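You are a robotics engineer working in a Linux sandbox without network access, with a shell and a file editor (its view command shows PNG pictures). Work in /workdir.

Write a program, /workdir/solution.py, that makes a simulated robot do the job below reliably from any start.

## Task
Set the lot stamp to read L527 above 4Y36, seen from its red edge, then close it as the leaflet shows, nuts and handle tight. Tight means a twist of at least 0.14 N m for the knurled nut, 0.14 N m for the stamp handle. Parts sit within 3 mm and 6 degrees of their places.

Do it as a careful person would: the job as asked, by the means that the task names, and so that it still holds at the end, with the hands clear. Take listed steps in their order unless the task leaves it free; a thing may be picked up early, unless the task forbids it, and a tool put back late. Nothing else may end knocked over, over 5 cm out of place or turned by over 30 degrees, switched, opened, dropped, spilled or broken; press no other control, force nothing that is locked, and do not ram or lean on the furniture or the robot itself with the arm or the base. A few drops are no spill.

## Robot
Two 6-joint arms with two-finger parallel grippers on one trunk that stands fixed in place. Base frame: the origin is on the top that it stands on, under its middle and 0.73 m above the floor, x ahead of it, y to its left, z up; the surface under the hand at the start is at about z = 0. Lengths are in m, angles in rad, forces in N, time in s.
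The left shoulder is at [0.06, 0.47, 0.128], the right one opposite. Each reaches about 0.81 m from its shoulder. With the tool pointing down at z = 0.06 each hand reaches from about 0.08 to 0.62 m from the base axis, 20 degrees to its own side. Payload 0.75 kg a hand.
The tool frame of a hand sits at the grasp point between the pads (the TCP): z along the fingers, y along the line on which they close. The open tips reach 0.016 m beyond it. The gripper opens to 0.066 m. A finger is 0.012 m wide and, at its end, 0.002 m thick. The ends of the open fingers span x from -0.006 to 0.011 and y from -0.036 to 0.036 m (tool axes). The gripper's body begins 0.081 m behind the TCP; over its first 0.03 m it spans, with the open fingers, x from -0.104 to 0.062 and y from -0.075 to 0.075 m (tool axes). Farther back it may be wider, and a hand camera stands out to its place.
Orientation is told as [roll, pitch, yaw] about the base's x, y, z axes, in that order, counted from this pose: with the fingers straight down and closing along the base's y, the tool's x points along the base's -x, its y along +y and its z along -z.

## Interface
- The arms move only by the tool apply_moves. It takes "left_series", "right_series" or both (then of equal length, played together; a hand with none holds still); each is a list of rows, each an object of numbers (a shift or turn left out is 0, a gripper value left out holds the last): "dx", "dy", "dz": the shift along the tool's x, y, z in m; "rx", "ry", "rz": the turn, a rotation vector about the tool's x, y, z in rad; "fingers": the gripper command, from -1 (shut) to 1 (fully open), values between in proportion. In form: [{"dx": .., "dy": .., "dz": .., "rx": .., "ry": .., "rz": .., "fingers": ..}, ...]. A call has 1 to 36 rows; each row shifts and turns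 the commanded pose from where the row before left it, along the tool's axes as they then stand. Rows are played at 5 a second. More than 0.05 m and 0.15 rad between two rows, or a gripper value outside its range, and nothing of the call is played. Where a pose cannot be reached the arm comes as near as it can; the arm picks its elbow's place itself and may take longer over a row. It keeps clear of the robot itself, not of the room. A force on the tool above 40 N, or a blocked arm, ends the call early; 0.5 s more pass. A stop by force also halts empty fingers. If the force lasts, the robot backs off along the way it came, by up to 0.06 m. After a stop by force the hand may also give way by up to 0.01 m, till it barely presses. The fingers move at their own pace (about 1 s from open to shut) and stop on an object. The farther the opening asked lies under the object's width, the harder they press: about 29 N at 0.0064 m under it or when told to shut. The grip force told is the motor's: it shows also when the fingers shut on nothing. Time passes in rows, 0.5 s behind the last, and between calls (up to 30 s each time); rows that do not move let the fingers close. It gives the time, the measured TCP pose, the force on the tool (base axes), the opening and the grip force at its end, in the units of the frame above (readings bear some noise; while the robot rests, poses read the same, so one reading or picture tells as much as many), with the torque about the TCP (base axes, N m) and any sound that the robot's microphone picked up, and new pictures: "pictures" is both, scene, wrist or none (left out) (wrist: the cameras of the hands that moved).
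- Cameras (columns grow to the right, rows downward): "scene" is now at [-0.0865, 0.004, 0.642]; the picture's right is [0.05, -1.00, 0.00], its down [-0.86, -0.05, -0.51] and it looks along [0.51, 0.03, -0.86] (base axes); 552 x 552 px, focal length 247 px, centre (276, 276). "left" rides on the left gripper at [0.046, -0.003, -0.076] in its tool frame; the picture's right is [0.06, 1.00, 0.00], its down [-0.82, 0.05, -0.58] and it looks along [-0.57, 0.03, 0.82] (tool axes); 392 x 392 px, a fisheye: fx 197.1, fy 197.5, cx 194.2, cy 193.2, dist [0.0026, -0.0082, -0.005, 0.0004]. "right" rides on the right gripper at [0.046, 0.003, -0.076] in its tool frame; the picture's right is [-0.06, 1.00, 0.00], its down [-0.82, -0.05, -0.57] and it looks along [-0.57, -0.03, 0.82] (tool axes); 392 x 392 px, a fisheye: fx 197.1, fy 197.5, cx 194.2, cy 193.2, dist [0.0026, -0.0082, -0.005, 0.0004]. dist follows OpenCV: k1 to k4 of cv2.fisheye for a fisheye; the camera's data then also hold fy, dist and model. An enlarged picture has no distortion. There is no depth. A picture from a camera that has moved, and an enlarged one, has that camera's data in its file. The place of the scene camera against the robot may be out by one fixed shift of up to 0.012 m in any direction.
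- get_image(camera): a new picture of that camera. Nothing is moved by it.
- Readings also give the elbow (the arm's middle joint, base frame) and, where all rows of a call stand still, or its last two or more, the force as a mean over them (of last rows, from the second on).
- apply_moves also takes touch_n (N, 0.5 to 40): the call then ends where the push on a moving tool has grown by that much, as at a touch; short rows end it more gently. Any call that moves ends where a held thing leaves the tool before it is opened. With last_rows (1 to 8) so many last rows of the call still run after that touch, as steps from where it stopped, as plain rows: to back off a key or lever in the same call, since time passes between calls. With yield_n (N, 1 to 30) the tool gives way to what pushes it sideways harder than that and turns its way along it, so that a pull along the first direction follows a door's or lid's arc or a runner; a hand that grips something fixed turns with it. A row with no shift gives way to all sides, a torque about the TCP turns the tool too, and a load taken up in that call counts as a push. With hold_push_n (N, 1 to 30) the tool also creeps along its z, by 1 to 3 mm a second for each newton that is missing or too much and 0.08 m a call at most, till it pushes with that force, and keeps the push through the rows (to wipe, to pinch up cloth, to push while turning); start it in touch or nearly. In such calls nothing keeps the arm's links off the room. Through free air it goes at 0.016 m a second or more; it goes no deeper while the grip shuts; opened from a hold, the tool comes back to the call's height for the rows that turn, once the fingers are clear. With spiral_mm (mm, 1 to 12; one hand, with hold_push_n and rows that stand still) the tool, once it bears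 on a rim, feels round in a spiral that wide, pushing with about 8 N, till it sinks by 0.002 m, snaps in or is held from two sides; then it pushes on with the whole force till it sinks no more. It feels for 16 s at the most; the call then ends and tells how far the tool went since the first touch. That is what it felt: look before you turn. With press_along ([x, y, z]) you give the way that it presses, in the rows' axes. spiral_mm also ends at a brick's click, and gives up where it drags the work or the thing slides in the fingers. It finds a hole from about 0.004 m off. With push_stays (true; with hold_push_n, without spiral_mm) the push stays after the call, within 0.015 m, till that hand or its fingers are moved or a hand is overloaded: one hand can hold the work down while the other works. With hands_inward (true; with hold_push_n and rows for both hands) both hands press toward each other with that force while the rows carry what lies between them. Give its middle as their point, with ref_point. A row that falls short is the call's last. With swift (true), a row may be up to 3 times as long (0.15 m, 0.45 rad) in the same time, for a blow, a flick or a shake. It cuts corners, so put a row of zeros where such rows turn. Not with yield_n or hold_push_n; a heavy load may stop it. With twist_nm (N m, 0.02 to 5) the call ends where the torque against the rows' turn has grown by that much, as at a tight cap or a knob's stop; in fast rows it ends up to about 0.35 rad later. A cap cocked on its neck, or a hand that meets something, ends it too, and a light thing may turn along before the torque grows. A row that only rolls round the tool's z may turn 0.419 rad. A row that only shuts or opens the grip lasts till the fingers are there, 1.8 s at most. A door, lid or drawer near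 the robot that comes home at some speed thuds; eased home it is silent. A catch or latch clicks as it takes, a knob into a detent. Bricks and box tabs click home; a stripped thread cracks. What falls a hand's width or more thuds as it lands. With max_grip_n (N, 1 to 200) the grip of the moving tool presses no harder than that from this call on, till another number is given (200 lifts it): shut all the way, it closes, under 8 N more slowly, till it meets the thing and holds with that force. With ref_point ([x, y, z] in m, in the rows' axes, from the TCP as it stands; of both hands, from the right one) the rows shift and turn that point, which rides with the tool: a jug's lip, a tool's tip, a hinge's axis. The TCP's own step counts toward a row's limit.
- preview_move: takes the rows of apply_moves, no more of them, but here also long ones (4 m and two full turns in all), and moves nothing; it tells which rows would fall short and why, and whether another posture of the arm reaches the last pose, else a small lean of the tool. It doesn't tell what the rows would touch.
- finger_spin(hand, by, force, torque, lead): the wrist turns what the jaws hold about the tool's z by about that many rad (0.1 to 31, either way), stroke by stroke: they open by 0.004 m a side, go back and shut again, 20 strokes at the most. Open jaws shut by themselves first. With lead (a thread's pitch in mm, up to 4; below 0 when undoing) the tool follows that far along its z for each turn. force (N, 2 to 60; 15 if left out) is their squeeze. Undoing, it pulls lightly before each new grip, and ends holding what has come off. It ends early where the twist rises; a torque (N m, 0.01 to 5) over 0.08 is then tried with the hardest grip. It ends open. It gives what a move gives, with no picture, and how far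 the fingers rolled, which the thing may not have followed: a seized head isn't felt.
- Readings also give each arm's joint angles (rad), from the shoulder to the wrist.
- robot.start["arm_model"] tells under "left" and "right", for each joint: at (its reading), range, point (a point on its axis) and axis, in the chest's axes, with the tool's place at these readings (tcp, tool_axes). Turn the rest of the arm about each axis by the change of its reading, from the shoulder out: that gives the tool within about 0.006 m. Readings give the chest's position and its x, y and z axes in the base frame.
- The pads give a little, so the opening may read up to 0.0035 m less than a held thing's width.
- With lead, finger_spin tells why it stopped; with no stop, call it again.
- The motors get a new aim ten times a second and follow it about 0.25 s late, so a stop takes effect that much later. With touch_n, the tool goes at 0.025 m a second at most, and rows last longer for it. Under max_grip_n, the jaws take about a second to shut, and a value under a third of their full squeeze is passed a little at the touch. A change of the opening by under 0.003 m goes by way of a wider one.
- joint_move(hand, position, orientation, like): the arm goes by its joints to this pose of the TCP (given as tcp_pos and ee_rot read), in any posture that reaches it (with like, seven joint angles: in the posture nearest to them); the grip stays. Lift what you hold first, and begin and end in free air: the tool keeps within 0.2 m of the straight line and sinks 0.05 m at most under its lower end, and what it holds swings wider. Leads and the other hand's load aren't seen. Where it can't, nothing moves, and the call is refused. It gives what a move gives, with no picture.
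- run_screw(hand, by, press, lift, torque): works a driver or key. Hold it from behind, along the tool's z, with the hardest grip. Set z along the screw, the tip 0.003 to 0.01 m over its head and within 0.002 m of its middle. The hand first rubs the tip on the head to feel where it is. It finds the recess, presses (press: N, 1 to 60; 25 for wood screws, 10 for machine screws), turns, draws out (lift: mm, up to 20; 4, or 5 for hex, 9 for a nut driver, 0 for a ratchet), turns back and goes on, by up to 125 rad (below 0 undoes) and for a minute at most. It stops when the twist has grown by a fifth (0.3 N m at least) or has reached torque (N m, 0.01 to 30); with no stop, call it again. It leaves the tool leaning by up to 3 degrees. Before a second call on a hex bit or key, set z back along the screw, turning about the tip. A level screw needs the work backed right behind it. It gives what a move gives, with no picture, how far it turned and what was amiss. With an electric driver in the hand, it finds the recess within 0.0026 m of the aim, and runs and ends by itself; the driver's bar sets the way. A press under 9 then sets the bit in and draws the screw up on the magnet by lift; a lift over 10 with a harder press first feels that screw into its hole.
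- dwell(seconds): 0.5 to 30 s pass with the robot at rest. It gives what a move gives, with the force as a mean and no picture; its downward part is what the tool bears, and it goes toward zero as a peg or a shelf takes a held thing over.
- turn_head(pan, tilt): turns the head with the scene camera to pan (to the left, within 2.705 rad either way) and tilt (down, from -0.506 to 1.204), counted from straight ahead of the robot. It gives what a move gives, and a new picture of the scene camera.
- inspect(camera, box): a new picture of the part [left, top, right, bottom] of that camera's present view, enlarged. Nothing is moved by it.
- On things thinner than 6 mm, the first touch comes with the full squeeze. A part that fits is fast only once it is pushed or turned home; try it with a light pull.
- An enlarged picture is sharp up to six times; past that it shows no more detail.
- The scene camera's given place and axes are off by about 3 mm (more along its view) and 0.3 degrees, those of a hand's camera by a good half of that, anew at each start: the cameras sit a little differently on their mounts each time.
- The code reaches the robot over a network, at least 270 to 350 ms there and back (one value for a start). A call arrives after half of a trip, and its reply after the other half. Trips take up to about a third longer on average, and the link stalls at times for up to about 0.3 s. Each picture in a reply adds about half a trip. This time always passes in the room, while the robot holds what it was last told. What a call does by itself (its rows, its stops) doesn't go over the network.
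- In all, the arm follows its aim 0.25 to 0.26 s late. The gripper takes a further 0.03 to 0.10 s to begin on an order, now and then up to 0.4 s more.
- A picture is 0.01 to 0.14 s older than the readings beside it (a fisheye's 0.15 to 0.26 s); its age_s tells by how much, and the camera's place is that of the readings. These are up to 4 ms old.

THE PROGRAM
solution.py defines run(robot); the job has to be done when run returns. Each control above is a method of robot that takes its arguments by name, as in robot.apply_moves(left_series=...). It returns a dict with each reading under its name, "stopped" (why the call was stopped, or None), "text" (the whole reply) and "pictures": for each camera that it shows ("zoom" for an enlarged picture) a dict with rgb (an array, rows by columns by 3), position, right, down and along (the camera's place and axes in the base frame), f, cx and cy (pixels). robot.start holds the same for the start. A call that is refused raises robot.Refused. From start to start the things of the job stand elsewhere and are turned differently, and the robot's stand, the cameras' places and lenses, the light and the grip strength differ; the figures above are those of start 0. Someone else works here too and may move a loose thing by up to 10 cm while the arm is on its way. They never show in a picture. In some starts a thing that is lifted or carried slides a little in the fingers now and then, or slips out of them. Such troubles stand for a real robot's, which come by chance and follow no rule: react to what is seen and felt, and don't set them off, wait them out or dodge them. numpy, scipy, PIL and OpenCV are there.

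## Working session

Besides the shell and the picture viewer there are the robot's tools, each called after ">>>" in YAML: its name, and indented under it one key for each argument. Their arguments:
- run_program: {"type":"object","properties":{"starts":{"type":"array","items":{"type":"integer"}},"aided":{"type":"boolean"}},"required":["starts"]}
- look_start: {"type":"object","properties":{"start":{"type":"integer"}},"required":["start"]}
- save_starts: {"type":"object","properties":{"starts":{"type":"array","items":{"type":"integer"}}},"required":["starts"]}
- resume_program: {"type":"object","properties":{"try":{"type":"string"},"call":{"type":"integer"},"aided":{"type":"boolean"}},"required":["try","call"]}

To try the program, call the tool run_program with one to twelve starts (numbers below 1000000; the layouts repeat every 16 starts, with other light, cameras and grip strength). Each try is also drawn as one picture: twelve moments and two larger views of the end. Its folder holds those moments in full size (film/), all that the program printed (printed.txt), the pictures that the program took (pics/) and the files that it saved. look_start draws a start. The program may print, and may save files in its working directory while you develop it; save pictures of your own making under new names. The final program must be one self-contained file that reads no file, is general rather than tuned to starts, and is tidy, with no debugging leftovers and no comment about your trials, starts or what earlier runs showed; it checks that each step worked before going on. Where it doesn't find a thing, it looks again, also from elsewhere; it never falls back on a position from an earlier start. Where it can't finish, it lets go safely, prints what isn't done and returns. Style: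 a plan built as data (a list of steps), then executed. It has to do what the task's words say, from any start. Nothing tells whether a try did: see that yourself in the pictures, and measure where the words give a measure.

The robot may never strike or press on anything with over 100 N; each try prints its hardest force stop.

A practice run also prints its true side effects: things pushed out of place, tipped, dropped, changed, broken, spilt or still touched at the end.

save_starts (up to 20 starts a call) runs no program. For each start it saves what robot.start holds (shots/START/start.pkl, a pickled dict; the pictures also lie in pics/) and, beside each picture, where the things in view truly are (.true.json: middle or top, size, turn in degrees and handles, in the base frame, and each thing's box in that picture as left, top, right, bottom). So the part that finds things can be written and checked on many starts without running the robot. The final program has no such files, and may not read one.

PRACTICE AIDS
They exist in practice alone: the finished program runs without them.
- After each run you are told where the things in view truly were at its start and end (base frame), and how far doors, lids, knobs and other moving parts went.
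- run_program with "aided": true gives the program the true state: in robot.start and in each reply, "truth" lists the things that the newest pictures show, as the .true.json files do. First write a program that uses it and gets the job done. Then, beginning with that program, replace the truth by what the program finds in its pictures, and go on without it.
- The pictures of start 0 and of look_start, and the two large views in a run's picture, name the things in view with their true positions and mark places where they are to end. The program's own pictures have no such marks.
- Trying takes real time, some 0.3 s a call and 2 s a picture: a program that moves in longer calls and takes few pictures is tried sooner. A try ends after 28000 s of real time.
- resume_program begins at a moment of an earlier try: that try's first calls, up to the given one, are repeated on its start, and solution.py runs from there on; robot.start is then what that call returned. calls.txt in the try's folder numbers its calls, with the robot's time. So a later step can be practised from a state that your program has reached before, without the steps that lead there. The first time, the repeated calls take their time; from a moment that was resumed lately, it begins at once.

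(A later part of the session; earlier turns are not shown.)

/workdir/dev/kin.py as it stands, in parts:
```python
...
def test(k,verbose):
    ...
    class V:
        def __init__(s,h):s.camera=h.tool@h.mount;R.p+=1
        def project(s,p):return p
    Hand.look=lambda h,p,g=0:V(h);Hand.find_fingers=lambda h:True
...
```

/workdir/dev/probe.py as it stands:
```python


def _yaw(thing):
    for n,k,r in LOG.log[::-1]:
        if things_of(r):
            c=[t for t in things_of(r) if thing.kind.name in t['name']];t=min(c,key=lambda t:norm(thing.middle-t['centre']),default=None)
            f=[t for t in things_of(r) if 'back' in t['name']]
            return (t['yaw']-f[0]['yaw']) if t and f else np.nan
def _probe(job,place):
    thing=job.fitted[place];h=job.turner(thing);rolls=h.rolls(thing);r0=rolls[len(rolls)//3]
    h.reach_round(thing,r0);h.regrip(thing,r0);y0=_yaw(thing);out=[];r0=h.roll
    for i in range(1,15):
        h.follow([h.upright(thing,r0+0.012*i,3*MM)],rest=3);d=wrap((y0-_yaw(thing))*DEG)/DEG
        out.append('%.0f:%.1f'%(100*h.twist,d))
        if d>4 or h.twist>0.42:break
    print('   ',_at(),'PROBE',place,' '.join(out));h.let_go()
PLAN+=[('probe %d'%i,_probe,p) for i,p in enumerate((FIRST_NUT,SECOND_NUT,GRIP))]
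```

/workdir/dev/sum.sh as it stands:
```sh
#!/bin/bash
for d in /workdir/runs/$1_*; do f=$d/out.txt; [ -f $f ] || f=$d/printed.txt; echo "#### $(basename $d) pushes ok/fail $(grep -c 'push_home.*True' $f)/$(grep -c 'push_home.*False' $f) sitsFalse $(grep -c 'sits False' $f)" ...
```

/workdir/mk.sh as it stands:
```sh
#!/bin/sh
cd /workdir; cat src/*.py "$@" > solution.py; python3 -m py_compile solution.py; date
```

```bash
cd /workdir/dev; sed -i "s/        def project(s,p):return p/        def project(s,p):return p\n        eye=np.ones(3)/" kin.py; (python3 kin.py 0 1 2 3 4 5 6 7 > /tmp/o1 2>&1 & python3 kin.py 8 9 10 11 12 13 14 15 > /tmp/o2 2>&1; wait; cat /tmp/o1 /tmp/o2 | cut -c1-230)
```

```text
0 views [8, 8] t1707 calls 675 pics 173 cpu 39 L:L | 5:L>(0.21 0.03)/15,15 | 5:R | 2:L>(0.21 0.03) | 2:R | 7:R | 4:L>(0.22 0.05) | 4:R | Y:L>(0.22 0.05) | Y:R | 3:L>(0.22 0.05) | 3:R | 6:L>(0.22 0.05) | 6:R | bac:R | nut:R | r5.2 
1 views [7, 8] t1591 calls 633 pics 169 cpu 53 L:L | 5:L | 2:L | 7:L | 4:L>(0.28 0.05) | 4:R | Y:R | typ:L>(0.28 0.03) 4s | typ:L>(0.28 0.05)/45,45 | 3:L | 6:L | bac:R | nut:R | r3.5 | nut:R | r5.2 | han:R | r5.2
2 views [8, 8] t1724 calls 676 pics 173 cpu 37 L:L | 5:L/15,15 | 2:L>(0.27 0.00) | 2:R | 7:L>(0.27 0.00) | 7:R | 4:L | Y:L>(0.27 0.00)/30,30 | Y:R | 3:L>(0.27 0.00) | 3:R | 6:L>(0.27 0.00) | 6:R | bac:R | nut:R>(0.26 0.00) | nut:L
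3 views [8, 8] t1605 calls 635 pics 168 cpu 55 L:L | 5:L | 2:L | 7:L | 4:L | Y:L | 3:L | typ:L>(0.30 0.00)/45,45 | 6:L | bac:R>(0.15 0.12)/15,15 | bac:L | nut:L | l5.2 | nut:R>(0.26 0.00) 4s | nut:L/15,15 4s | l5.2 | han:R>(0.25 0
4 views [8, 7] t1465 calls 582 pics 158 cpu 30 L:L | 5:L | 2:L | 7:L | 4:L | Y:L | 3:L | 6:L | bac:R | nut:L | l3.4 | nut:R | r5.2 | han:R | r5.2
5 views [7, 8] t1633 calls 672 pics 172 cpu 38 L:L | 5:L | 2:L | 7:L | 4:L | Y:L | 3:L>(0.27 0.00) | 3:R | 6:L>(0.27 0.00) | 6:R | bac:R | nut:R | r2.0 | nut:R | r5.2 | han:R | r5.2
6 views [8, 8] t1769 calls 702 pics 179 cpu 40 L:L>(0.25 0.00) | L:R | 5:L>(0.25 0.00) | 5:R | 2:L>(0.25 0.00)/15,15 | 2:R | 7:L>(0.25 0.00) | 7:R | 4:L>(0.25 0.00) | 4:R | Y:L>(0.25 0.00) | Y:R | 3:L>(0.25 0.00) | 3:R | 6:L>(0.25
7 views [7, 8] t1508 calls 604 pics 160 cpu 37 L:L | 5:L | 2:L | 7:L>(0.34 0.02)/15,15 | 7:L | 4:L | Y:L | 3:L | 6:L | bac:R | nut:R | r3.8 | nut:L | l5.2 | han:R | r5.2
8 views [7, 8] t1478 calls 581 pics 156 cpu 31 L:L | 5:L | 2:R | 7:L | 4:L | Y:L | 3:L | 6:L | bac:R | nut:R | r4.0 | nut:R | r5.2 | han:R | r5.2
9 views [8, 7] t1673 calls 671 pics 171 cpu 40 L:L | 5:L | 2:L | typ:L>(0.25 0.01) 4s | typ:R>(0.27 0.00)/45,45 | 7:L | 4:L | Y:L | 3:L | 6:L | bac:R>(0.15 -0.04) | bac:L | nut:R>(0.26 0.00) | nut:L | l5.2 | nut:R | r5.2 | han:R>(
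10 views [8, 7] t1561 calls 624 pics 165 cpu 30 L:L | 5:L | 2:L | typ:L>(0.35 0.03)/45,45 | 7:L | 4:L | Y:R | 3:L | 6:L | bac:R | nut:L>(0.32 -0.01)/15,15 | nut:L | l3.6 | nut:R | r5.2 | han:R | r5.2
11 views [8, 7] t1676 calls 677 pics 173 cpu 42 L:L>(0.27 0.00)/15,15 | L:L | 5:L | 2:L | 7:L | 4:L | Y:L>(0.27 0.00)/45,45 | Y:L | typ:L>(0.27 0.00)/45,45 | 3:L | 6:L | bac:L | nut:R>(0.26 0.00) | nut:L | l5.2 | nut:R>(0.26 0.00)
12 views [8, 8] t1441 calls 570 pics 155 cpu 32 L:L | 5:L | 2:L | 7:L | 4:R | Y:L | 3:L | 6:L | bac:R | nut:R | r5.2 | nut:R | r5.2 | han:R | r5.2
13 views [8, 7] t1671 calls 668 pics 173 cpu 39 L:L | 5:L | typ:L>(0.27 0.02)/45,45 | typ:L>(0.34 0.00)/60,30 s3 | 2:L | 7:L | 4:L | Y:L | 3:L | 6:L>(0.27 0.02) | 6:R | bac:R | nut:L>(0.28 0.00)/15,15 | nut:L | l5.2 | nut:R>(0.28 
14 views [8, 8] t1425 calls 569 pics 155 cpu 38 L:L s4 | 5:L | 2:L | 7:L | 4:L | Y:L | 3:L | 6:L | bac:R | nut:R | r5.2 | nut:R | r5.2 | han:R | r5.2
15 views [6, 8] t1768 calls 716 pics 179 cpu 42 L:L>(0.25 0.00) | L:R | 5:R | 2:L>(0.25 0.00) | 2:R | 7:L>(0.25 0.00) | 7:R | 4:R | Y:L>(0.25 0.00) | Y:R | 3:L>(0.25 0.00) | 3:R | 6:R | bac:R>(0.16 0.03)/15,15 | bac:R | nut:R | r5
```

```bash
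cd /workdir; ./mk.sh dev/logw.py dev/tracew.py dev/probe.py
```

```text
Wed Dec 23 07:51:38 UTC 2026
```

>>> run_program:
  starts: [96,100,102,103,104,105,106,111,108,109,110]
  aided: true

```text
start 96: the program ran to its end; ended at 2128 s after 1021 calls; force stops 0; side effects: none; picture: runs/020_start96/film.png
truly, at the start (base frame, m): stamp frame middle [0.296, -0.077, 0.024], turned -46.0 degrees; two type middle [0.38, 0.283, 0.022], turned -36.0 degrees; three type middle [0.331, 0.077, 0.014], turned -153.0 degrees; four type middle [0.192, 0.238, 0.022], turned 20.0 degrees; five type middle [0.221, 0.457, 0.014], turned -58.0 degrees; six type middle [0.288, 0.16, 0.022], turned 75.0 degrees; seven type middle [0.284, 0.052, 0.014], turned -70.0 degrees; letter l type middle [0.46, 0.361, 0.022], turned -149.0 degrees; letter y type middle [0.463, 0.265, 0.022], turned -67.0 degrees; stamp back plate middle [0.369, -0.259, 0.024], turned -139.0 degrees; knurled nut middle [0.398, -0.474, 0.015], turned -42.0 degrees; knurled nut middle [0.412, -0.382, 0.015], turned 157.0 degrees; stamp handle middle [0.43, -0.057, 0.029], turned 72.0 degrees; nine type middle [0.333, 0.185, 0.022], turned -90.0 degrees; eight type middle [0.333, 0.245, 0.022], turned -90.0 degrees; lot stamp parts board middle [0.333, 0.275, 0.007], turned -90.0 degrees
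truly, at the end (base frame, m): stamp frame middle [0.298, -0.075, 0.024], turned -46.0 degrees; two type middle [0.324, -0.067, 0.015], turned -46.0 degrees; three type middle [0.292, -0.097, 0.015], turned -46.0 degrees; four type middle [0.26, -0.064, 0.015], turned -46.0 degrees; five type middle [0.308, -0.05, 0.015], turned -46.0 degrees; six type middle [0.308, -0.113, 0.015], turned -46.0 degrees; seven type middle [0.339, -0.083, 0.015], turned -46.0 degrees; letter y type middle [0.276, -0.08, 0.015], turned -46.0 degrees; stamp back plate middle [0.3, -0.073, 0.045], turned -46.0 degrees; knurled nut middle [0.343, -0.118, 0.041], turned -119.0 degrees; knurled nut middle [0.257, -0.029, 0.042], turned -20.0 degrees; stamp handle middle [0.3, -0.073, 0.078], turned 82.0 degrees; lot stamp parts board middle [0.311, -0.353, 0.004], turned -91.0 degrees; letter m type middle [0.248, 0.305, 0.022], turned -90.0 degrees; blue jersey middle [0.091, -0.84, 0.022], its own corners (two of the hem, then the upper outer ends) [[0.141, -0.817, 0.003], [0.087, -0.846, 0.002], [0.059, -0.778, 0.001], [0.135, -0.955, 0.002]], the middle of its top edge [0.046, -0.875, 0.002], 22% lying open; lot stamp parts board middle [0.333, 0.275, 0.007], turned -90.0 degrees

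start 100: the program ran to its end; ended at 2026 s after 1018 calls; force stops 0; side effects: none; picture: runs/020_start100/film.png
truly, at the start (base frame, m): stamp frame middle [0.184, 0.011, 0.024], turned -29.0 degrees; two type middle [0.463, 0.14, 0.014], turned -60.0 degrees; three type middle [0.127, 0.247, 0.014], turned 114.0 degrees; four type middle [0.393, 0.458, 0.022], turned 29.0 degrees; five type middle [0.512, 0.38, 0.022], turned -151.0 degrees; six type middle [0.19, 0.204, 0.014], turned -73.0 degrees; seven type middle [0.41, 0.149, 0.014], turned 129.0 degrees; letter l type middle [0.33, 0.157, 0.014], turned 75.0 degrees; letter y type middle [0.437, 0.49, 0.014], turned 81.0 degrees; stamp back plate middle [0.244, -0.217, 0.024], turned 98.0 degrees; knurled nut middle [0.466, -0.287, 0.015], turned -110.0 degrees; knurled nut middle [0.411, 0.083, 0.007], turned -35.0 degrees; stamp handle middle [0.407, -0.446, 0.037], turned 12.0 degrees; nine type middle [0.383, 0.235, 0.022], turned -90.0 degrees; eight type middle [0.383, 0.295, 0.022], turned -90.0 degrees; lot stamp parts board middle [0.383, 0.325, 0.007], turned -90.0 degrees
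truly, at the end (base frame, m): stamp frame middle [0.186, 0.013, 0.024], turned -29.0 degrees; two type middle [0.208, 0.027, 0.015], turned -29.0 degrees; three type middle [0.186, -0.011, 0.015], turned -29.0 degrees; four type middle [0.146, 0.012, 0.015], turned -29.0 degrees; six type middle [0.206, -0.021, 0.015], turned -29.0 degrees; seven type middle [0.228, 0.016, 0.015], turned -29.0 degrees; letter l type middle [0.167, 0.05, 0.015], turned -29.0 degrees; letter y type middle [0.166, 0.0, 0.015], turned -29.0 degrees; stamp back plate middle [0.186, 0.015, 0.045], turned 151.0 degrees; knurled nut middle [0.241, -0.016, 0.041], turned 63.0 degrees; knurled nut middle [0.133, 0.044, 0.041], turned -81.0 degrees; stamp handle middle [0.186, 0.015, 0.078], turned 58.0 degrees; blue jersey middle [0.141, -0.79, 0.022], its own corners (two of the hem, then the upper outer ends) [[0.191, -0.767, 0.003], [0.137, -0.796, 0.002], [0.109, -0.728, 0.001], [0.185, -0.905, 0.002]], the middle of its top edge [0.096, -0.825, 0.002], 22% lying open; letter m type middle [0.298, 0.355, 0.022], turned -90.0 degrees; lot stamp parts board middle [0.37, -0.341, 0.004], turned -92.0 degrees; lot stamp parts board middle [0.383, 0.325, 0.007], turned -90.0 degrees

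start 102: the program ran to its end; ended at 2389 s after 1185 calls; force stops 0; side effects: none; picture: runs/020_start102/film.png
truly, at the start (base frame, m): stamp frame middle [0.36, -0.074, 0.024], turned -91.0 degrees; two type middle [0.204, 0.452, 0.022], turned 52.0 degrees; three type middle [0.452, 0.061, 0.014], turned -116.0 degrees; four type middle [0.526, 0.474, 0.014], turned 76.0 degrees; five type middle [0.32, 0.072, 0.014], turned -50.0 degrees; six type middle [0.089, 0.251, 0.014], turned 30.0 degrees; seven type middle [0.397, 0.062, 0.014], turned -157.0 degrees; letter l type middle [0.449, 0.378, 0.022], turned -79.0 degrees; letter y type middle [0.551, 0.399, 0.014], turned 173.0 degrees; stamp back plate middle [0.336, -0.416, 0.024], turned 116.0 degrees; knurled nut middle [0.179, -0.243, 0.015], turned 66.0 degrees; knurled nut middle [0.452, -0.264, 0.015], turned 119.0 degrees; stamp handle middle [0.113, -0.136, 0.029], turned 42.0 degrees; lot stamp parts board middle [0.309, -0.316, 0.004], turned -94.0 degrees; nine type middle [0.333, 0.235, 0.022], turned -90.0 degrees; eight type middle [0.333, 0.295, 0.022], turned -90.0 degrees
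truly, at the end (base frame, m): stamp frame middle [0.353, -0.07, 0.024], turned -98.0 degrees; two type middle [0.375, -0.085, 0.015], turned -98.0 degrees; three type middle [0.331, -0.079, 0.015], turned -98.0 degrees; five type middle [0.378, -0.062, 0.015], turned -97.0 degrees; six type middle [0.328, -0.102, 0.015], turned -98.0 degrees; seven type middle [0.372, -0.108, 0.015], turned -98.0 degrees; letter l type middle [0.381, -0.04, 0.015], turned -98.0 degrees; letter y type middle [0.334, -0.057, 0.015], turned -98.0 degrees; stamp back plate middle [0.354, -0.07, 0.045], turned 82.0 degrees; knurled nut middle [0.346, -0.132, 0.041], turned -39.0 degrees; knurled nut middle [0.363, -0.009, 0.041], turned 115.0 degrees; stamp handle middle [0.354, -0.07, 0.078], turned 7.0 degrees; letter m type middle [0.248, 0.355, 0.022], turned -90.0 degrees; blue jersey middle [0.092, -0.79, 0.022], its own corners (two of the hem, then the upper outer ends) [[0.142, -0.767, 0.003], [0.088, -0.796, 0.002], [0.059, -0.728, 0.001], [0.135, -0.905, 0.002]], the middle of its top edge [0.046, -0.825, 0.002], 22% lying open; lot stamp parts board middle [0.333, 0.325, 0.007], turned -90.0 degrees; lot stamp parts board middle [0.309, -0.316, 0.004], turned -94.0 degrees

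start 103: the program ran to its end; ended at 1995 s after 976 calls; force stops 0; side effects: none; picture: runs/020_start103/film.png
truly, at the start (base frame, m): stamp frame middle [0.196, -0.01, 0.024], turned -10.0 degrees; two type middle [0.54, 0.341, 0.014], turned -112.0 degrees; three type middle [0.303, 0.246, 0.022], turned 179.0 degrees; four type middle [0.452, 0.303, 0.022], turned 178.0 degrees; five type middle [0.083, 0.262, 0.014], turned -117.0 degrees; six type middle [0.239, 0.209, 0.014], turned 176.0 degrees; seven type middle [0.491, 0.305, 0.014], turned 122.0 degrees; letter l type middle [0.247, 0.53, 0.014], turned -28.0 degrees; letter y type middle [0.288, 0.589, 0.014], turned 87.0 degrees; stamp back plate middle [0.388, -0.093, 0.021], turned -179.0 degrees; knurled nut middle [0.39, 0.103, 0.007], turned -128.0 degrees; knurled nut middle [0.131, -0.185, 0.007], turned -178.0 degrees; stamp handle middle [0.351, -0.286, 0.037], turned -73.0 degrees; nine type middle [0.333, 0.285, 0.022], turned -90.0 degrees; eight type middle [0.333, 0.345, 0.022], turned -90.0 degrees; lot stamp leaflet middle [0.583, 0.06, 0.133], turned -90.0 degrees
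truly, at the end (base frame, m): stamp frame middle [0.195, -0.008, 0.024], turned -16.0 degrees; two type middle [0.213, 0.012, 0.015], turned -16.0 degrees; three type middle [0.201, -0.031, 0.015], turned -16.0 degrees; five type middle [0.191, 0.018, 0.015], turned -16.0 degrees; six type middle [0.224, -0.037, 0.015], turned -16.0 degrees; seven type middle [0.235, 0.005, 0.015], turned -16.0 degrees; letter l type middle [0.169, 0.024, 0.015], turned -15.0 degrees; letter y type middle [0.179, -0.025, 0.015], turned -16.0 degrees; stamp back plate middle [0.196, -0.006, 0.045], turned 165.0 degrees; knurled nut middle [0.256, -0.023, 0.042], turned -110.0 degrees; knurled nut middle [0.136, 0.01, 0.041], turned 59.0 degrees; stamp handle middle [0.195, -0.006, 0.078], turned -43.0 degrees; letter m type middle [0.248, 0.405, 0.022], turned -90.0 degrees; blue jersey middle [0.091, -0.74, 0.022], its own corners (two of the hem, then the upper outer ends) [[0.141, -0.717, 0.003], [0.087, -0.746, 0.002], [0.059, -0.678, 0.001], [0.135, -0.855, 0.002]], the middle of its top edge [0.046, -0.775, 0.002], 22% lying open; lot stamp parts board middle [0.333, 0.375, 0.007], turned -90.0 degrees; eight type middle [0.333, 0.345, 0.022], turned -90.0 degrees

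start 104: the program ran to its end; ended at 1889 s after 948 calls; force stops 0; side effects: none; picture: runs/020_start104/film.png
truly, at the start (base frame, m): stamp frame middle [0.172, -0.028, 0.024], turned -63.0 degrees; two type middle [0.333, -0.022, 0.014], turned 99.0 degrees; three type middle [0.42, 0.333, 0.022], turned -5.0 degrees; four type middle [0.103, 0.265, 0.014], turned 112.0 degrees; five type middle [0.246, 0.533, 0.014], turned -47.0 degrees; six type middle [0.299, 0.153, 0.014], turned -106.0 degrees; seven type middle [0.331, 0.233, 0.022], turned -24.0 degrees; letter l type middle [0.398, 0.089, 0.014], turned -63.0 degrees; letter y type middle [0.224, 0.417, 0.022], turned 171.0 degrees; stamp back plate middle [0.438, -0.286, 0.023], turned -24.0 degrees; knurled nut middle [0.281, -0.316, 0.015], turned 177.0 degrees; knurled nut middle [0.354, -0.189, 0.015], turned -139.0 degrees; stamp handle middle [0.298, -0.432, 0.037], turned -8.0 degrees; lot stamp leaflet middle [0.533, 0.01, 0.133], turned -90.0 degrees; nine type middle [0.283, 0.235, 0.022], turned -90.0 degrees; lot stamp parts board middle [0.283, -0.305, 0.004], turned -90.0 degrees
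truly, at the end (base frame, m): stamp frame middle [0.171, -0.028, 0.024], turned -62.0 degrees; two type middle [0.197, -0.026, 0.015], turned -62.0 degrees; three type middle [0.159, -0.047, 0.015], turned -62.0 degrees; four type middle [0.137, -0.007, 0.015], turned -62.0 degrees; five type middle [0.186, -0.006, 0.015], turned -62.0 degrees; six type middle [0.169, -0.068, 0.015], turned -62.0 degrees; seven type middle [0.208, -0.047, 0.015], turned -62.0 degrees; letter l type middle [0.175, 0.013, 0.015], turned -62.0 degrees; letter y type middle [0.148, -0.027, 0.015], turned -62.0 degrees; stamp back plate middle [0.172, -0.026, 0.045], turned 119.0 degrees; knurled nut middle [0.201, -0.082, 0.041], turned 85.0 degrees; knurled nut middle [0.143, 0.028, 0.042], turned -36.0 degrees; stamp handle middle [0.172, -0.027, 0.078], turned 67.0 degrees; letter m type middle [0.198, 0.355, 0.022], turned -90.0 degrees; lot stamp parts board middle [0.283, 0.325, 0.007], turned -90.0 degrees; eight type middle [0.283, 0.295, 0.022], turned -90.0 degrees

start 105: the program ran to its end; ended at 2421 s after 1241 calls; force stops 0; side effects: none; picture: runs/020_start105/film.png
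truly, at the start (base frame, m): stamp frame middle [0.217, 0.12, 0.024], turned -128.0 degrees; two type middle [0.466, 0.373, 0.022], turned 36.0 degrees; three type middle [0.384, 0.561, 0.014], turned -109.0 degrees; four type middle [0.372, 0.324, 0.022], turned -43.0 degrees; five type middle [0.397, 0.082, 0.014], turned -40.0 degrees; six type middle [0.366, 0.164, 0.014], turned -2.0 degrees; seven type middle [0.358, 0.203, 0.011], turned -180.0 degrees; letter l type middle [0.22, 0.274, 0.022], turned 136.0 degrees; letter y type middle [0.54, 0.416, 0.014], turned -98.0 degrees; stamp back plate middle [0.249, -0.368, 0.024], turned -141.0 degrees; knurled nut middle [0.213, -0.233, 0.015], turned 80.0 degrees; knurled nut middle [0.355, -0.063, 0.007], turned 92.0 degrees; stamp handle middle [0.254, -0.094, 0.029], turned -111.0 degrees; lot stamp leaflet middle [0.583, 0.06, 0.133], turned -90.0 degrees; lot stamp parts board middle [0.322, -0.276, 0.004], turned -89.0 degrees; nine type middle [0.333, 0.285, 0.022], turned -90.0 degrees
truly, at the end (base frame, m): stamp frame middle [0.219, 0.127, 0.024], turned -130.0 degrees; two type middle [0.23, 0.103, 0.015], turned -130.0 degrees; three type middle [0.196, 0.131, 0.015], turned -130.0 degrees; four type middle [0.226, 0.166, 0.015], turned -130.0 degrees; five type middle [0.245, 0.121, 0.015], turned -130.0 degrees; six type middle [0.181, 0.113, 0.015], turned -130.0 degrees; seven type middle [0.215, 0.085, 0.015], turned -130.0 degrees; letter l type middle [0.259, 0.138, 0.015], turned -130.0 degrees; letter y type middle [0.211, 0.149, 0.015], turned -131.0 degrees; stamp back plate middle [0.22, 0.126, 0.045], turned -130.0 degrees; knurled nut middle [0.18, 0.078, 0.041], turned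 85.0 degrees; knurled nut middle [0.26, 0.173, 0.041], turned -120.0 degrees; stamp handle middle [0.22, 0.127, 0.078], turned -136.0 degrees; letter m type middle [0.248, 0.405, 0.022], turned -90.0 degrees; blue jersey middle [0.092, -0.74, 0.022], its own corners (two of the hem, then the upper outer ends) [[0.142, -0.717, 0.003], [0.088, -0.746, 0.002], [0.059, -0.678, 0.001], [0.135, -0.855, 0.002]], the middle of its top edge [0.046, -0.775, 0.002], 22% lying open; lot stamp parts board middle [0.333, 0.375, 0.007], turned -90.0 degrees

start 106: the program ran to its end; ended at 1010 s after 511 calls; force stops 0; side effects: none; picture: runs/020_start106/film.png
truly, at the start (base frame, m): stamp frame middle [0.195, 0.037, 0.024], turned -27.0 degrees; two type middle [0.341, 0.136, 0.014], turned -155.0 degrees; three type middle [0.515, 0.352, 0.022], turned -111.0 degrees; four type middle [0.465, 0.117, 0.014], turned 125.0 degrees; five type middle [0.512, 0.198, 0.022], turned 100.0 degrees; six type middle [0.144, 0.273, 0.014], turned 73.0 degrees; seven type middle [0.319, 0.505, 0.009], turned 60.0 degrees; letter l type middle [0.207, 0.174, 0.014], turned -12.0 degrees; letter y type middle [0.34, -0.05, 0.014], turned 96.0 degrees; stamp back plate middle [0.395, -0.393, 0.024], turned -17.0 degrees; knurled nut middle [0.347, -0.197, 0.015], turned 177.0 degrees; knurled nut middle [0.438, 0.008, 0.007], turned 10.0 degrees; stamp handle middle [0.288, -0.129, 0.029], turned -177.0 degrees; nine type middle [0.383, 0.235, 0.022], turned -90.0 degrees; lot stamp parts board middle [0.36, -0.321, 0.004], turned -91.0 degrees; eight type middle [0.383, 0.295, 0.022], turned -90.0 degrees
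truly, at the end (base frame, m): stamp frame middle [0.195, 0.037, 0.024], turned -27.0 degrees; two type middle [0.216, 0.052, 0.015], turned -27.0 degrees; three type middle [0.196, 0.013, 0.015], turned -27.0 degrees; four type middle [0.155, 0.033, 0.015], turned -27.0 degrees; five type middle [0.196, 0.062, 0.015], turned -27.0 degrees; six type middle [0.217, 0.002, 0.015], turned -27.0 degrees; seven type middle [0.237, 0.042, 0.015], turned -27.0 degrees; letter l type middle [0.175, 0.072, 0.015], turned -27.0 degrees; letter y type middle [0.176, 0.024, 0.015], turned -27.0 degrees; stamp back plate middle [0.196, 0.039, 0.045], turned -27.0 degrees; knurled nut middle [0.347, -0.197, 0.015], turned 177.0 degrees; knurled nut middle [0.206, -0.091, 0.01], turned 90.0 degrees; stamp handle middle [0.288, -0.129, 0.029], turned -177.0 degrees; letter m type middle [0.298, 0.355, 0.022], turned -90.0 degrees; blue jersey middle [0.141, -0.79, 0.022], its own corners (two of the hem, then the upper outer ends) [[0.191, -0.767, 0.003], [0.137, -0.796, 0.002], [0.109, -0.728, 0.001], [0.185, -0.905, 0.002]], the middle of its top edge [0.096, -0.825, 0.002], 22% lying open; lot stamp parts board middle [0.383, 0.325, 0.007], turned -90.0 degrees

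start 111: the program ran to its end; ended at 2762 s after 1477 calls; force stops 0; side effects: none; picture: runs/020_start111/film.png
truly, at the start (base frame, m): stamp frame middle [0.168, -0.112, 0.024], turned -173.0 degrees; two type middle [0.029, 0.201, 0.014], turned 101.0 degrees; three type middle [0.067, 0.13, 0.014], turned 81.0 degrees; four type middle [0.402, -0.063, 0.014], turned -100.0 degrees; five type middle [0.34, -0.058, 0.014], turned -36.0 degrees; six type middle [0.28, 0.073, 0.014], turned 54.0 degrees; seven type middle [0.231, 0.175, 0.022], turned 149.0 degrees; letter l type middle [0.423, 0.266, 0.022], turned -116.0 degrees; letter y type middle [0.223, 0.111, 0.014], turned -11.0 degrees; stamp back plate middle [0.201, -0.473, 0.024], turned 84.0 degrees; knurled nut middle [0.365, 0.071, 0.007], turned 97.0 degrees; knurled nut middle [0.321, -0.007, 0.007], turned 110.0 degrees; stamp handle middle [0.189, -0.261, 0.037], turned -133.0 degrees; nine type middle [0.283, 0.185, 0.022], turned -90.0 degrees; lot stamp leaflet middle [0.533, -0.04, 0.133], turned -90.0 degrees; eight type middle [0.283, 0.245, 0.022], turned -90.0 degrees
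truly, at the end (base frame, m): stamp frame middle [0.167, -0.109, 0.024], turned -176.0 degrees; two type middle [0.158, -0.133, 0.015], turned -176.0 degrees; three type middle [0.154, -0.09, 0.015], turned -176.0 degrees; four type middle [0.2, -0.086, 0.015], turned -176.0 degrees; five type middle [0.181, -0.131, 0.015], turned -176.0 degrees; six type middle [0.132, -0.091, 0.015], turned -176.0 degrees; seven type middle [0.135, -0.135, 0.015], turned -176.0 degrees; letter l type middle [0.203, -0.129, 0.015], turned -176.0 degrees; letter y type middle [0.178, -0.088, 0.015], turned -176.0 degrees; stamp back plate middle [0.168, -0.109, 0.045], turned -176.0 degrees; knurled nut middle [0.106, -0.115, 0.041], turned 4.0 degrees; knurled nut middle [0.229, -0.106, 0.041], turned 19.0 degrees; stamp handle middle [0.168, -0.109, 0.078], turned -142.0 degrees; lot stamp parts board middle [0.271, -0.388, 0.004], turned -93.0 degrees; letter m type middle [0.198, 0.305, 0.022], turned -90.0 degrees; carton of grey buttons middle [0.597, -0.585, 0.495], turned -92.0 degrees

start 108: the program ran to its end; ended at 2149 s after 1041 calls; force stops 0; side effects: none; picture: runs/020_start108/film.png
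truly, at the start (base frame, m): stamp frame middle [0.231, 0.021, 0.024], turned -154.0 degrees; two type middle [0.371, 0.264, 0.022], turned -35.0 degrees; three type middle [0.333, 0.124, 0.014], turned -10.0 degrees; four type middle [0.426, -0.02, 0.014], turned 85.0 degrees; five type middle [0.143, 0.166, 0.014], turned 40.0 degrees; six type middle [0.569, 0.303, 0.014], turned -137.0 degrees; seven type middle [0.366, 0.346, 0.022], turned 44.0 degrees; letter l type middle [0.405, 0.054, 0.014], turned -84.0 degrees; letter y type middle [0.457, 0.319, 0.022], turned 149.0 degrees; stamp back plate middle [0.259, -0.208, 0.022], turned -98.0 degrees; knurled nut middle [0.181, -0.326, 0.015], turned 97.0 degrees; knurled nut middle [0.523, -0.324, 0.007], turned 149.0 degrees; stamp handle middle [0.404, -0.309, 0.037], turned 108.0 degrees; nine type middle [0.324, 0.229, 0.022], turned -92.0 degrees; eight type middle [0.326, 0.289, 0.022], turned -92.0 degrees; lot stamp leaflet middle [0.583, -0.04, 0.133], turned -90.0 degrees
truly, at the end (base frame, m): stamp frame middle [0.227, 0.025, 0.024], turned -161.0 degrees; two type middle [0.224, -0.001, 0.015], turned -161.0 degrees; three type middle [0.21, 0.04, 0.015], turned -161.0 degrees; four type middle [0.254, 0.056, 0.015], turned -161.0 degrees; five type middle [0.246, 0.007, 0.015], turned -161.0 degrees; six type middle [0.189, 0.033, 0.015], turned -161.0 degrees; seven type middle [0.203, -0.008, 0.015], turned -161.0 degrees; letter l type middle [0.267, 0.014, 0.015], turned -161.0 degrees; stamp back plate middle [0.228, 0.024, 0.045], turned 19.0 degrees; knurled nut middle [0.287, 0.044, 0.041], turned -138.0 degrees; knurled nut middle [0.169, 0.004, 0.041], turned 101.0 degrees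; stamp handle middle [0.228, 0.024, 0.078], turned 143.0 degrees; letter m type middle [0.244, 0.352, 0.022], turned -92.0 degrees; lot stamp parts board middle [0.322, -0.374, 0.004], turned -95.0 degrees; blue jersey middle [0.091, -0.84, 0.022], its own corners (two of the hem, then the upper outer ends) [[0.141, -0.817, 0.003], [0.087, -0.846, 0.002], [0.059, -0.778, 0.001], [0.135, -0.955, 0.002]], the middle of its top edge [0.046, -0.875, 0.002], 22% lying open; lot stamp parts board middle [0.327, 0.319, 0.007], turned -92.0 degrees

start 109: the program ran to its end; ended at 2667 s after 1432 calls; force stops 0; side effects: none; picture: runs/020_start109/film.png
truly, at the start (base frame, m): stamp frame middle [0.157, 0.027, 0.024], turned 99.0 degrees; two type middle [0.406, 0.505, 0.011], turned 31.0 degrees; three type middle [0.387, 0.537, 0.014], turned -59.0 degrees; four type middle [0.339, 0.326, 0.022], turned 83.0 degrees; five type middle [0.421, 0.064, 0.014], turned 160.0 degrees; six type middle [0.337, 0.122, 0.014], turned -47.0 degrees; seven type middle [0.527, 0.267, 0.022], turned 113.0 degrees; letter l type middle [0.247, 0.331, 0.022], turned -159.0 degrees; letter y type middle [0.331, 0.501, 0.009], turned -75.0 degrees; stamp back plate middle [0.293, -0.178, 0.024], turned -17.0 degrees; knurled nut middle [0.477, 0.048, 0.007], turned -178.0 degrees; knurled nut middle [0.346, -0.373, 0.015], turned -157.0 degrees; stamp handle middle [0.294, -0.348, 0.037], turned -61.0 degrees; nine type middle [0.383, 0.235, 0.022], turned -90.0 degrees; eight type middle [0.383, 0.295, 0.022], turned -90.0 degrees; letter m type middle [0.298, 0.355, 0.022], turned -90.0 degrees
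truly, at the end (base frame, m): stamp frame middle [0.154, 0.037, 0.024], turned 73.0 degrees; two type middle [0.135, 0.055, 0.015], turned 74.0 degrees; three type middle [0.177, 0.042, 0.015], turned 74.0 degrees; four type middle [0.164, -0.002, 0.015], turned 74.0 degrees; six type middle [0.183, 0.064, 0.015], turned 72.0 degrees; seven type middle [0.142, 0.076, 0.015], turned 73.0 degrees; letter l type middle [0.122, 0.011, 0.015], turned 73.0 degrees; letter y type middle [0.17, 0.02, 0.015], turned 74.0 degrees; stamp back plate middle [0.152, 0.039, 0.046], turned -107.0 degrees; knurled nut middle [0.135, -0.022, 0.044], turned 144.0 degrees; knurled nut middle [0.17, 0.097, 0.041], turned 164.0 degrees; stamp handle middle [0.294, -0.348, 0.037], turned -61.0 degrees; blue jersey middle [0.142, -0.79, 0.022], its own corners (two of the hem, then the upper outer ends) [[0.192, -0.767, 0.003], [0.138, -0.796, 0.002], [0.109, -0.728, 0.001], [0.185, -0.905, 0.002]], the middle of its top edge [0.096, -0.825, 0.002], 22% lying open; letter m type middle [0.298, 0.355, 0.022], turned -90.0 degrees; lot stamp parts board middle [0.383, 0.325, 0.007], turned -90.0 degrees; eight type middle [0.383, 0.295, 0.022], turned -90.0 degrees

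start 110: the program ran to its end; ended at 2526 s after 1372 calls; force stops 0; side effects: none; picture: runs/020_start110/film.png
truly, at the start (base frame, m): stamp frame middle [0.241, 0.028, 0.024], turned 180.0 degrees; two type middle [0.504, 0.523, 0.014], turned -143.0 degrees; three type middle [0.481, 0.197, 0.022], turned 165.0 degrees; four type middle [0.26, 0.247, 0.022], turned 88.0 degrees; five type middle [0.338, 0.106, 0.014], turned 144.0 degrees; six type middle [0.379, 0.498, 0.014], turned 135.0 degrees; seven type middle [0.434, 0.332, 0.022], turned -12.0 degrees; letter l type middle [0.26, 0.354, 0.022], turned 57.0 degrees; letter y type middle [0.238, 0.143, 0.014], turned 6.0 degrees; stamp back plate middle [0.209, -0.142, 0.022], turned 93.0 degrees; knurled nut middle [0.455, -0.274, 0.015], turned 37.0 degrees; knurled nut middle [0.418, -0.056, 0.007], turned 16.0 degrees; stamp handle middle [0.393, -0.224, 0.037], turned 164.0 degrees; nine type middle [0.383, 0.235, 0.022], turned -90.0 degrees; eight type middle [0.383, 0.295, 0.022], turned -90.0 degrees; letter m type middle [0.298, 0.355, 0.022], turned -90.0 degrees
truly, at the end (base frame, m): stamp frame middle [0.234, 0.031, 0.024], turned 174.0 degrees; two type middle [0.22, 0.008, 0.015], turned 174.0 degrees; three type middle [0.224, 0.052, 0.015], turned 174.0 degrees; four type middle [0.271, 0.047, 0.015], turned 174.0 degrees; five type middle [0.242, 0.007, 0.015], turned 174.0 degrees; six type middle [0.201, 0.055, 0.015], turned 174.0 degrees; seven type middle [0.197, 0.012, 0.015], turned 174.0 degrees; letter l type middle [0.265, 0.004, 0.015], turned 174.0 degrees; letter y type middle [0.247, 0.05, 0.015], turned 174.0 degrees; stamp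 back plate middle [0.234, 0.03, 0.045], turned 174.0 degrees; knurled nut middle [0.172, 0.036, 0.041], turned -55.0 degrees; knurled nut middle [0.295, 0.023, 0.041], turned 153.0 degrees; stamp handle middle [0.234, 0.03, 0.078], turned 31.0 degrees; blue jersey middle [0.141, -0.79, 0.022], its own corners (two of the hem, then the upper outer ends) [[0.191, -0.767, 0.003], [0.137, -0.796, 0.002], [0.109, -0.728, 0.001], [0.185, -0.905, 0.002]], the middle of its top edge [0.096, -0.825, 0.002], 22% lying open; letter m type middle [0.298, 0.355, 0.022], turned -90.0 degrees; lot stamp parts board middle [0.383, 0.325, 0.007], turned -90.0 degrees
```

```bash
cd /workdir/dev; ./sum.sh 020; grep -A12 Traceback ../runs/020_start106/out.txt | tail -3; tail -8 ../runs/020_start106/out.txt | cut -c1-160; grep PROBE ../runs/020_*/out.txt | sed 's/.*start//; s/.out.txt: *\[[^]]*\] PROBE//'
```

```text
#### 020_start100 pushes ok/fail 12/0 sitsFalse 0
1013 The stamp is set and closed.
#### 020_start102 pushes ok/fail 12/0 sitsFalse 1
1180 The stamp is set and closed.
#### 020_start103 pushes ok/fail 12/0 sitsFalse 0
971 The stamp is set and closed.
#### 020_start104 pushes ok/fail 12/0 sitsFalse 0
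943 The stamp is set and closed.
#### 020_start105 pushes ok/fail 12/2 sitsFalse 0
594 Could not run the first nut nearly down: the left arm stopped in row 17 (left hand): the held thing left the tool
1236 The stamp is set and closed.
#### 020_start106 pushes ok/fail 9/0 sitsFalse 0
418 Could not run the first nut nearly down: the left arm stopped in row 9 (left hand): the held thing left the tool
472 Could not run the first nut nearly down: the left arm fell short of its aim.
477 Could not run the first nut nearly down: the left arm fell short of its aim.
482 Could not run the first nut nearly down: the left arm fell short of its aim.
487 Could not run the first nut nearly down: the left arm fell short of its aim.
492 Could not run the first nut nearly down: the left arm fell short of its aim.
497 Could not run the first nut nearly down: the left arm fell short of its aim.
502 Could not run the first nut nearly down: the left arm fell short of its aim.
507 While clearing the hands: the left arm fell short of its aim.
507 Not done: run the first nut nearly down; run the second nut down; ease the second nut; tighten the first nut; tighten the second nut; sc
#### 020_start108 pushes ok/fail 12/0 sitsFalse 0
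88 Could not set the L: the type L is not where it was.
1036 The stamp is set and closed.
#### 020_start109 pushes ok/fail 11/10 sitsFalse 1
189 Could not set the 2: the type is not where it was.
1052 Could not ease the second nut: the left arm stopped in row 18 (left hand): the held thing left the tool
1104 Could not tighten the first nut: the right arm stopped in row 10 (right hand): the held thing left the tool
1142 Could not tighten the first nut: the left arm stopped in row 17 (left hand): the held thing left the tool
1189 Could not tighten the first nut: the left arm stopped in row 5 (left hand): the held thing left the tool
1232 Could not tighten the first nut: the right arm stopped in row 9 (right hand): the held thing left the tool
1275 Could not tighten the first nut: the left arm stopped in row 7 (left hand): the held thing left the tool
1337 Could not tighten the first nut: the left arm stopped in row 1 (left hand): the held thing left the tool
1390 Could not tighten the first nut: the left arm stopped in row 11 (left hand): the held thing left the tool
1423 Could not tighten the first nut: the back plate is not where it was.
1423 Not done: tighten the first nut; tighten the second nut; screw the handle tight; probe 0; probe 1; probe 2
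#### 020_start110 pushes ok/fail 12/20 sitsFalse 0
172 Could not set the 7: the type 7 is not where it was.
558 Could not put on the back plate: the back plate does not go in.
1037 Could not tighten the second nut: the right arm stopped in row 3 (right hand): the held thing left the tool
1105 Could not screw the handle tight: the handle has left the fingers.
1367 The stamp is set and closed.
#### 020_start111 pushes ok/fail 12/16 sitsFalse 0
720 Could not put on the back plate: the back plate does not go in.
768 Could not put on the back plate: the right arm stopped in row 9 (right hand): the held thing left the tool
1472 The stamp is set and closed.
#### 020_start96 pushes ok/fail 12/0 sitsFalse 0
1016 The stamp is set and closed.
Could not run the first nut nearly down: the left arm fell short of its aim.
   [497 t983] take left hand out of reach, approached as far as the arm can: row 2 (row 2: the arm would meet the robot's body; short by 0.008 m and 0.017 rad)
Could not run the first nut nearly down: the left arm fell short of its aim.
   [502 t990] take left hand out of reach, approached as far as the arm can: row 2 (row 2: the arm would meet the robot's body; short by 0.01 m and 0.017 rad)
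Could not run the first nut nearly down: the left arm fell short of its aim.
   [507 t997] take left hand out of reach, approached as far as the arm can: row 2 (row 2: the arm would meet the robot's body; short by 0.008 m and 0.017 rad)
While clearing the hands: the left arm fell short of its aim.
Not done: run the first nut nearly down; run the second nut down; ease the second nut; tighten the first nut; tighten the second nut; screw the handle tight; pr
100 nut 15:0.0 18:0.0 18:0.0 22:0.0 18:0.0 20:0.0 19:0.0 20:0.0 23:0.0 14:0.0 20:0.0 18:0.0 15:0.0 21:0.0
100 nut 11:0.0 10:0.0 11:0.0 10:0.0 9:0.0 9:0.0 8:0.0 9:0.0 10:0.0 13:0.0 4:0.0 9:0.0 5:0.0 10:0.0
100 handle 19:0.0 27:0.0 33:0.0 32:0.0 30:0.0 28:0.0 32:0.0 31:0.0 35:0.0 32:0.0 34:0.0 42:0.0
102 nut 8:0.0 19:1.0 17:1.0 21:2.0 15:3.0 20:3.0 19:4.0
102 nut 8:0.0 12:0.0 11:0.0 12:0.0 12:1.0 16:1.0 18:1.0 23:1.0 17:1.0 19:1.0 22:1.0 17:2.0 21:2.0 19:2.0
102 handle 18:0.0 28:0.0 28:1.0 23:2.0 25:2.0 29:3.0 25:4.0
103 nut -2:0.0 -1:-1.0 -0:-1.0 -3:-1.0 -5:-1.0 -3:-1.0 -1:-1.0 7:-1.0 6:-1.0 5:-1.0 12:-1.0 14:-1.0 19:-1.0 22:-1.0
103 nut 17:0.0 19:0.0 20:1.0 17:1.0 22:2.0 20:2.0 21:2.0 18:3.0 20:3.0 21:4.0
103 handle 21:0.0 29:0.0 28:1.0 26:2.0 39:2.0 41:2.0 40:2.0 47:2.0
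104 nut 16:0.0 18:0.0 18:1.0 20:1.0 21:2.0 28:2.0 18:3.0 17:3.0 30:4.0
104 nut 8:0.0 14:0.0 16:0.0 12:0.0 12:0.0 7:0.0 5:0.0 11:0.0 17:0.0 12:0.0 8:0.0 10:0.0 11:0.0 4:0.0
104 handle 21:1.0 26:1.0 26:2.0 24:2.0 26:3.0 31:3.0 28:4.0
105 nut -2:0.0 2:0.0 6:0.0 2:1.0 10:1.0 7:1.0 8:1.0 -1:1.0 6:1.0 8:1.0 -3:1.0 2:1.0 7:1.0 3:1.0
105 nut 21:0.0 29:0.0 18:0.0 31:0.0 32:0.0 26:0.0 27:0.0 25:0.0 25:0.0 22:0.0 25:0.0 26:0.0 23:0.0 27:0.0
105 handle 13:0.0 33:0.0 29:0.0 27:0.0 28:0.0 27:0.0 19:0.0 30:0.0 31:0.0 21:0.0 37:0.0 39:0.0 46:0.0
108 nut -9:0.0 -0:-1.0 -4:-1.0 -1:-1.0 -9:-1.0 -7:-1.0 -4:-1.0 -4:-1.0 -3:-1.0 -8:-1.0 1:-1.0 6:-1.0 11:-1.0 19:-1.0
108 nut 16:0.0 26:0.0 34:0.0 34:0.0 35:0.0 38:0.0 35:0.0 39:0.0 32:0.0 30:0.0 29:0.0 33:0.0 35:0.0 31:0.0
108 handle 17:0.0 24:0.0 22:1.0 26:2.0 38:2.0 34:2.0 32:2.0 32:2.0 36:2.0 39:2.0 35:2.0 36:2.0 44:2.0
110 nut -8:0.0 -5:0.0 -4:0.0 -9:0.0 -6:0.0 -14:0.0 -10:0.0 -2:0.0 -0:0.0 -1:0.0 6:0.0 8:0.0 14:0.0 13:0.0
110 nut 10:0.0 14:0.0 13:0.0 9:0.0 10:0.0 18:0.0 22:0.0 23:1.0 18:1.0 21:1.0 16:2.0 16:2.0 8:2.0 16:3.0
110 handle 10:0.0 24:0.0 29:0.0 26:1.0 30:1.0 26:2.0 23:2.0 28:2.0 28:2.0 27:2.0 24:2.0 23:2.0 21:2.0 20:2.0
111 nut 7:0.0 -2:0.0 1:0.0 0:0.0 1:0.0 -0:0.0 -1:0.0 0:0.0 -10:0.0 -8:0.0 -4:0.0 -5:0.0 -6:0.0 -8:0.0
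111 nut 13:0.0 18:0.0 23:0.0 23:0.0 23:0.0 21:0.0 25:0.0 31:0.0 27:0.0 29:0.0 16:0.0 27:0.0 26:0.0 18:0.0
111 handle 23:0.0 28:0.0 29:1.0 28:1.0 29:2.0 30:2.0 35:2.0 39:3.0 38:3.0 40:3.0 36:3.0 45:3.0
96 nut 12:0.0 15:0.0 21:1.0 16:1.0 14:2.0 17:2.0 21:2.0 15:3.0 19:3.0 18:3.0 22:3.0 20:4.0
96 nut 15:0.0 26:1.0 30:1.0 29:1.0 29:1.0 26:1.0 23:1.0 17:1.0 24:2.0 14:2.0 10:3.0 5:4.0
96 handle 8:0.0 25:1.0 26:1.0 24:2.0 27:3.0 29:3.0 34:4.0
```

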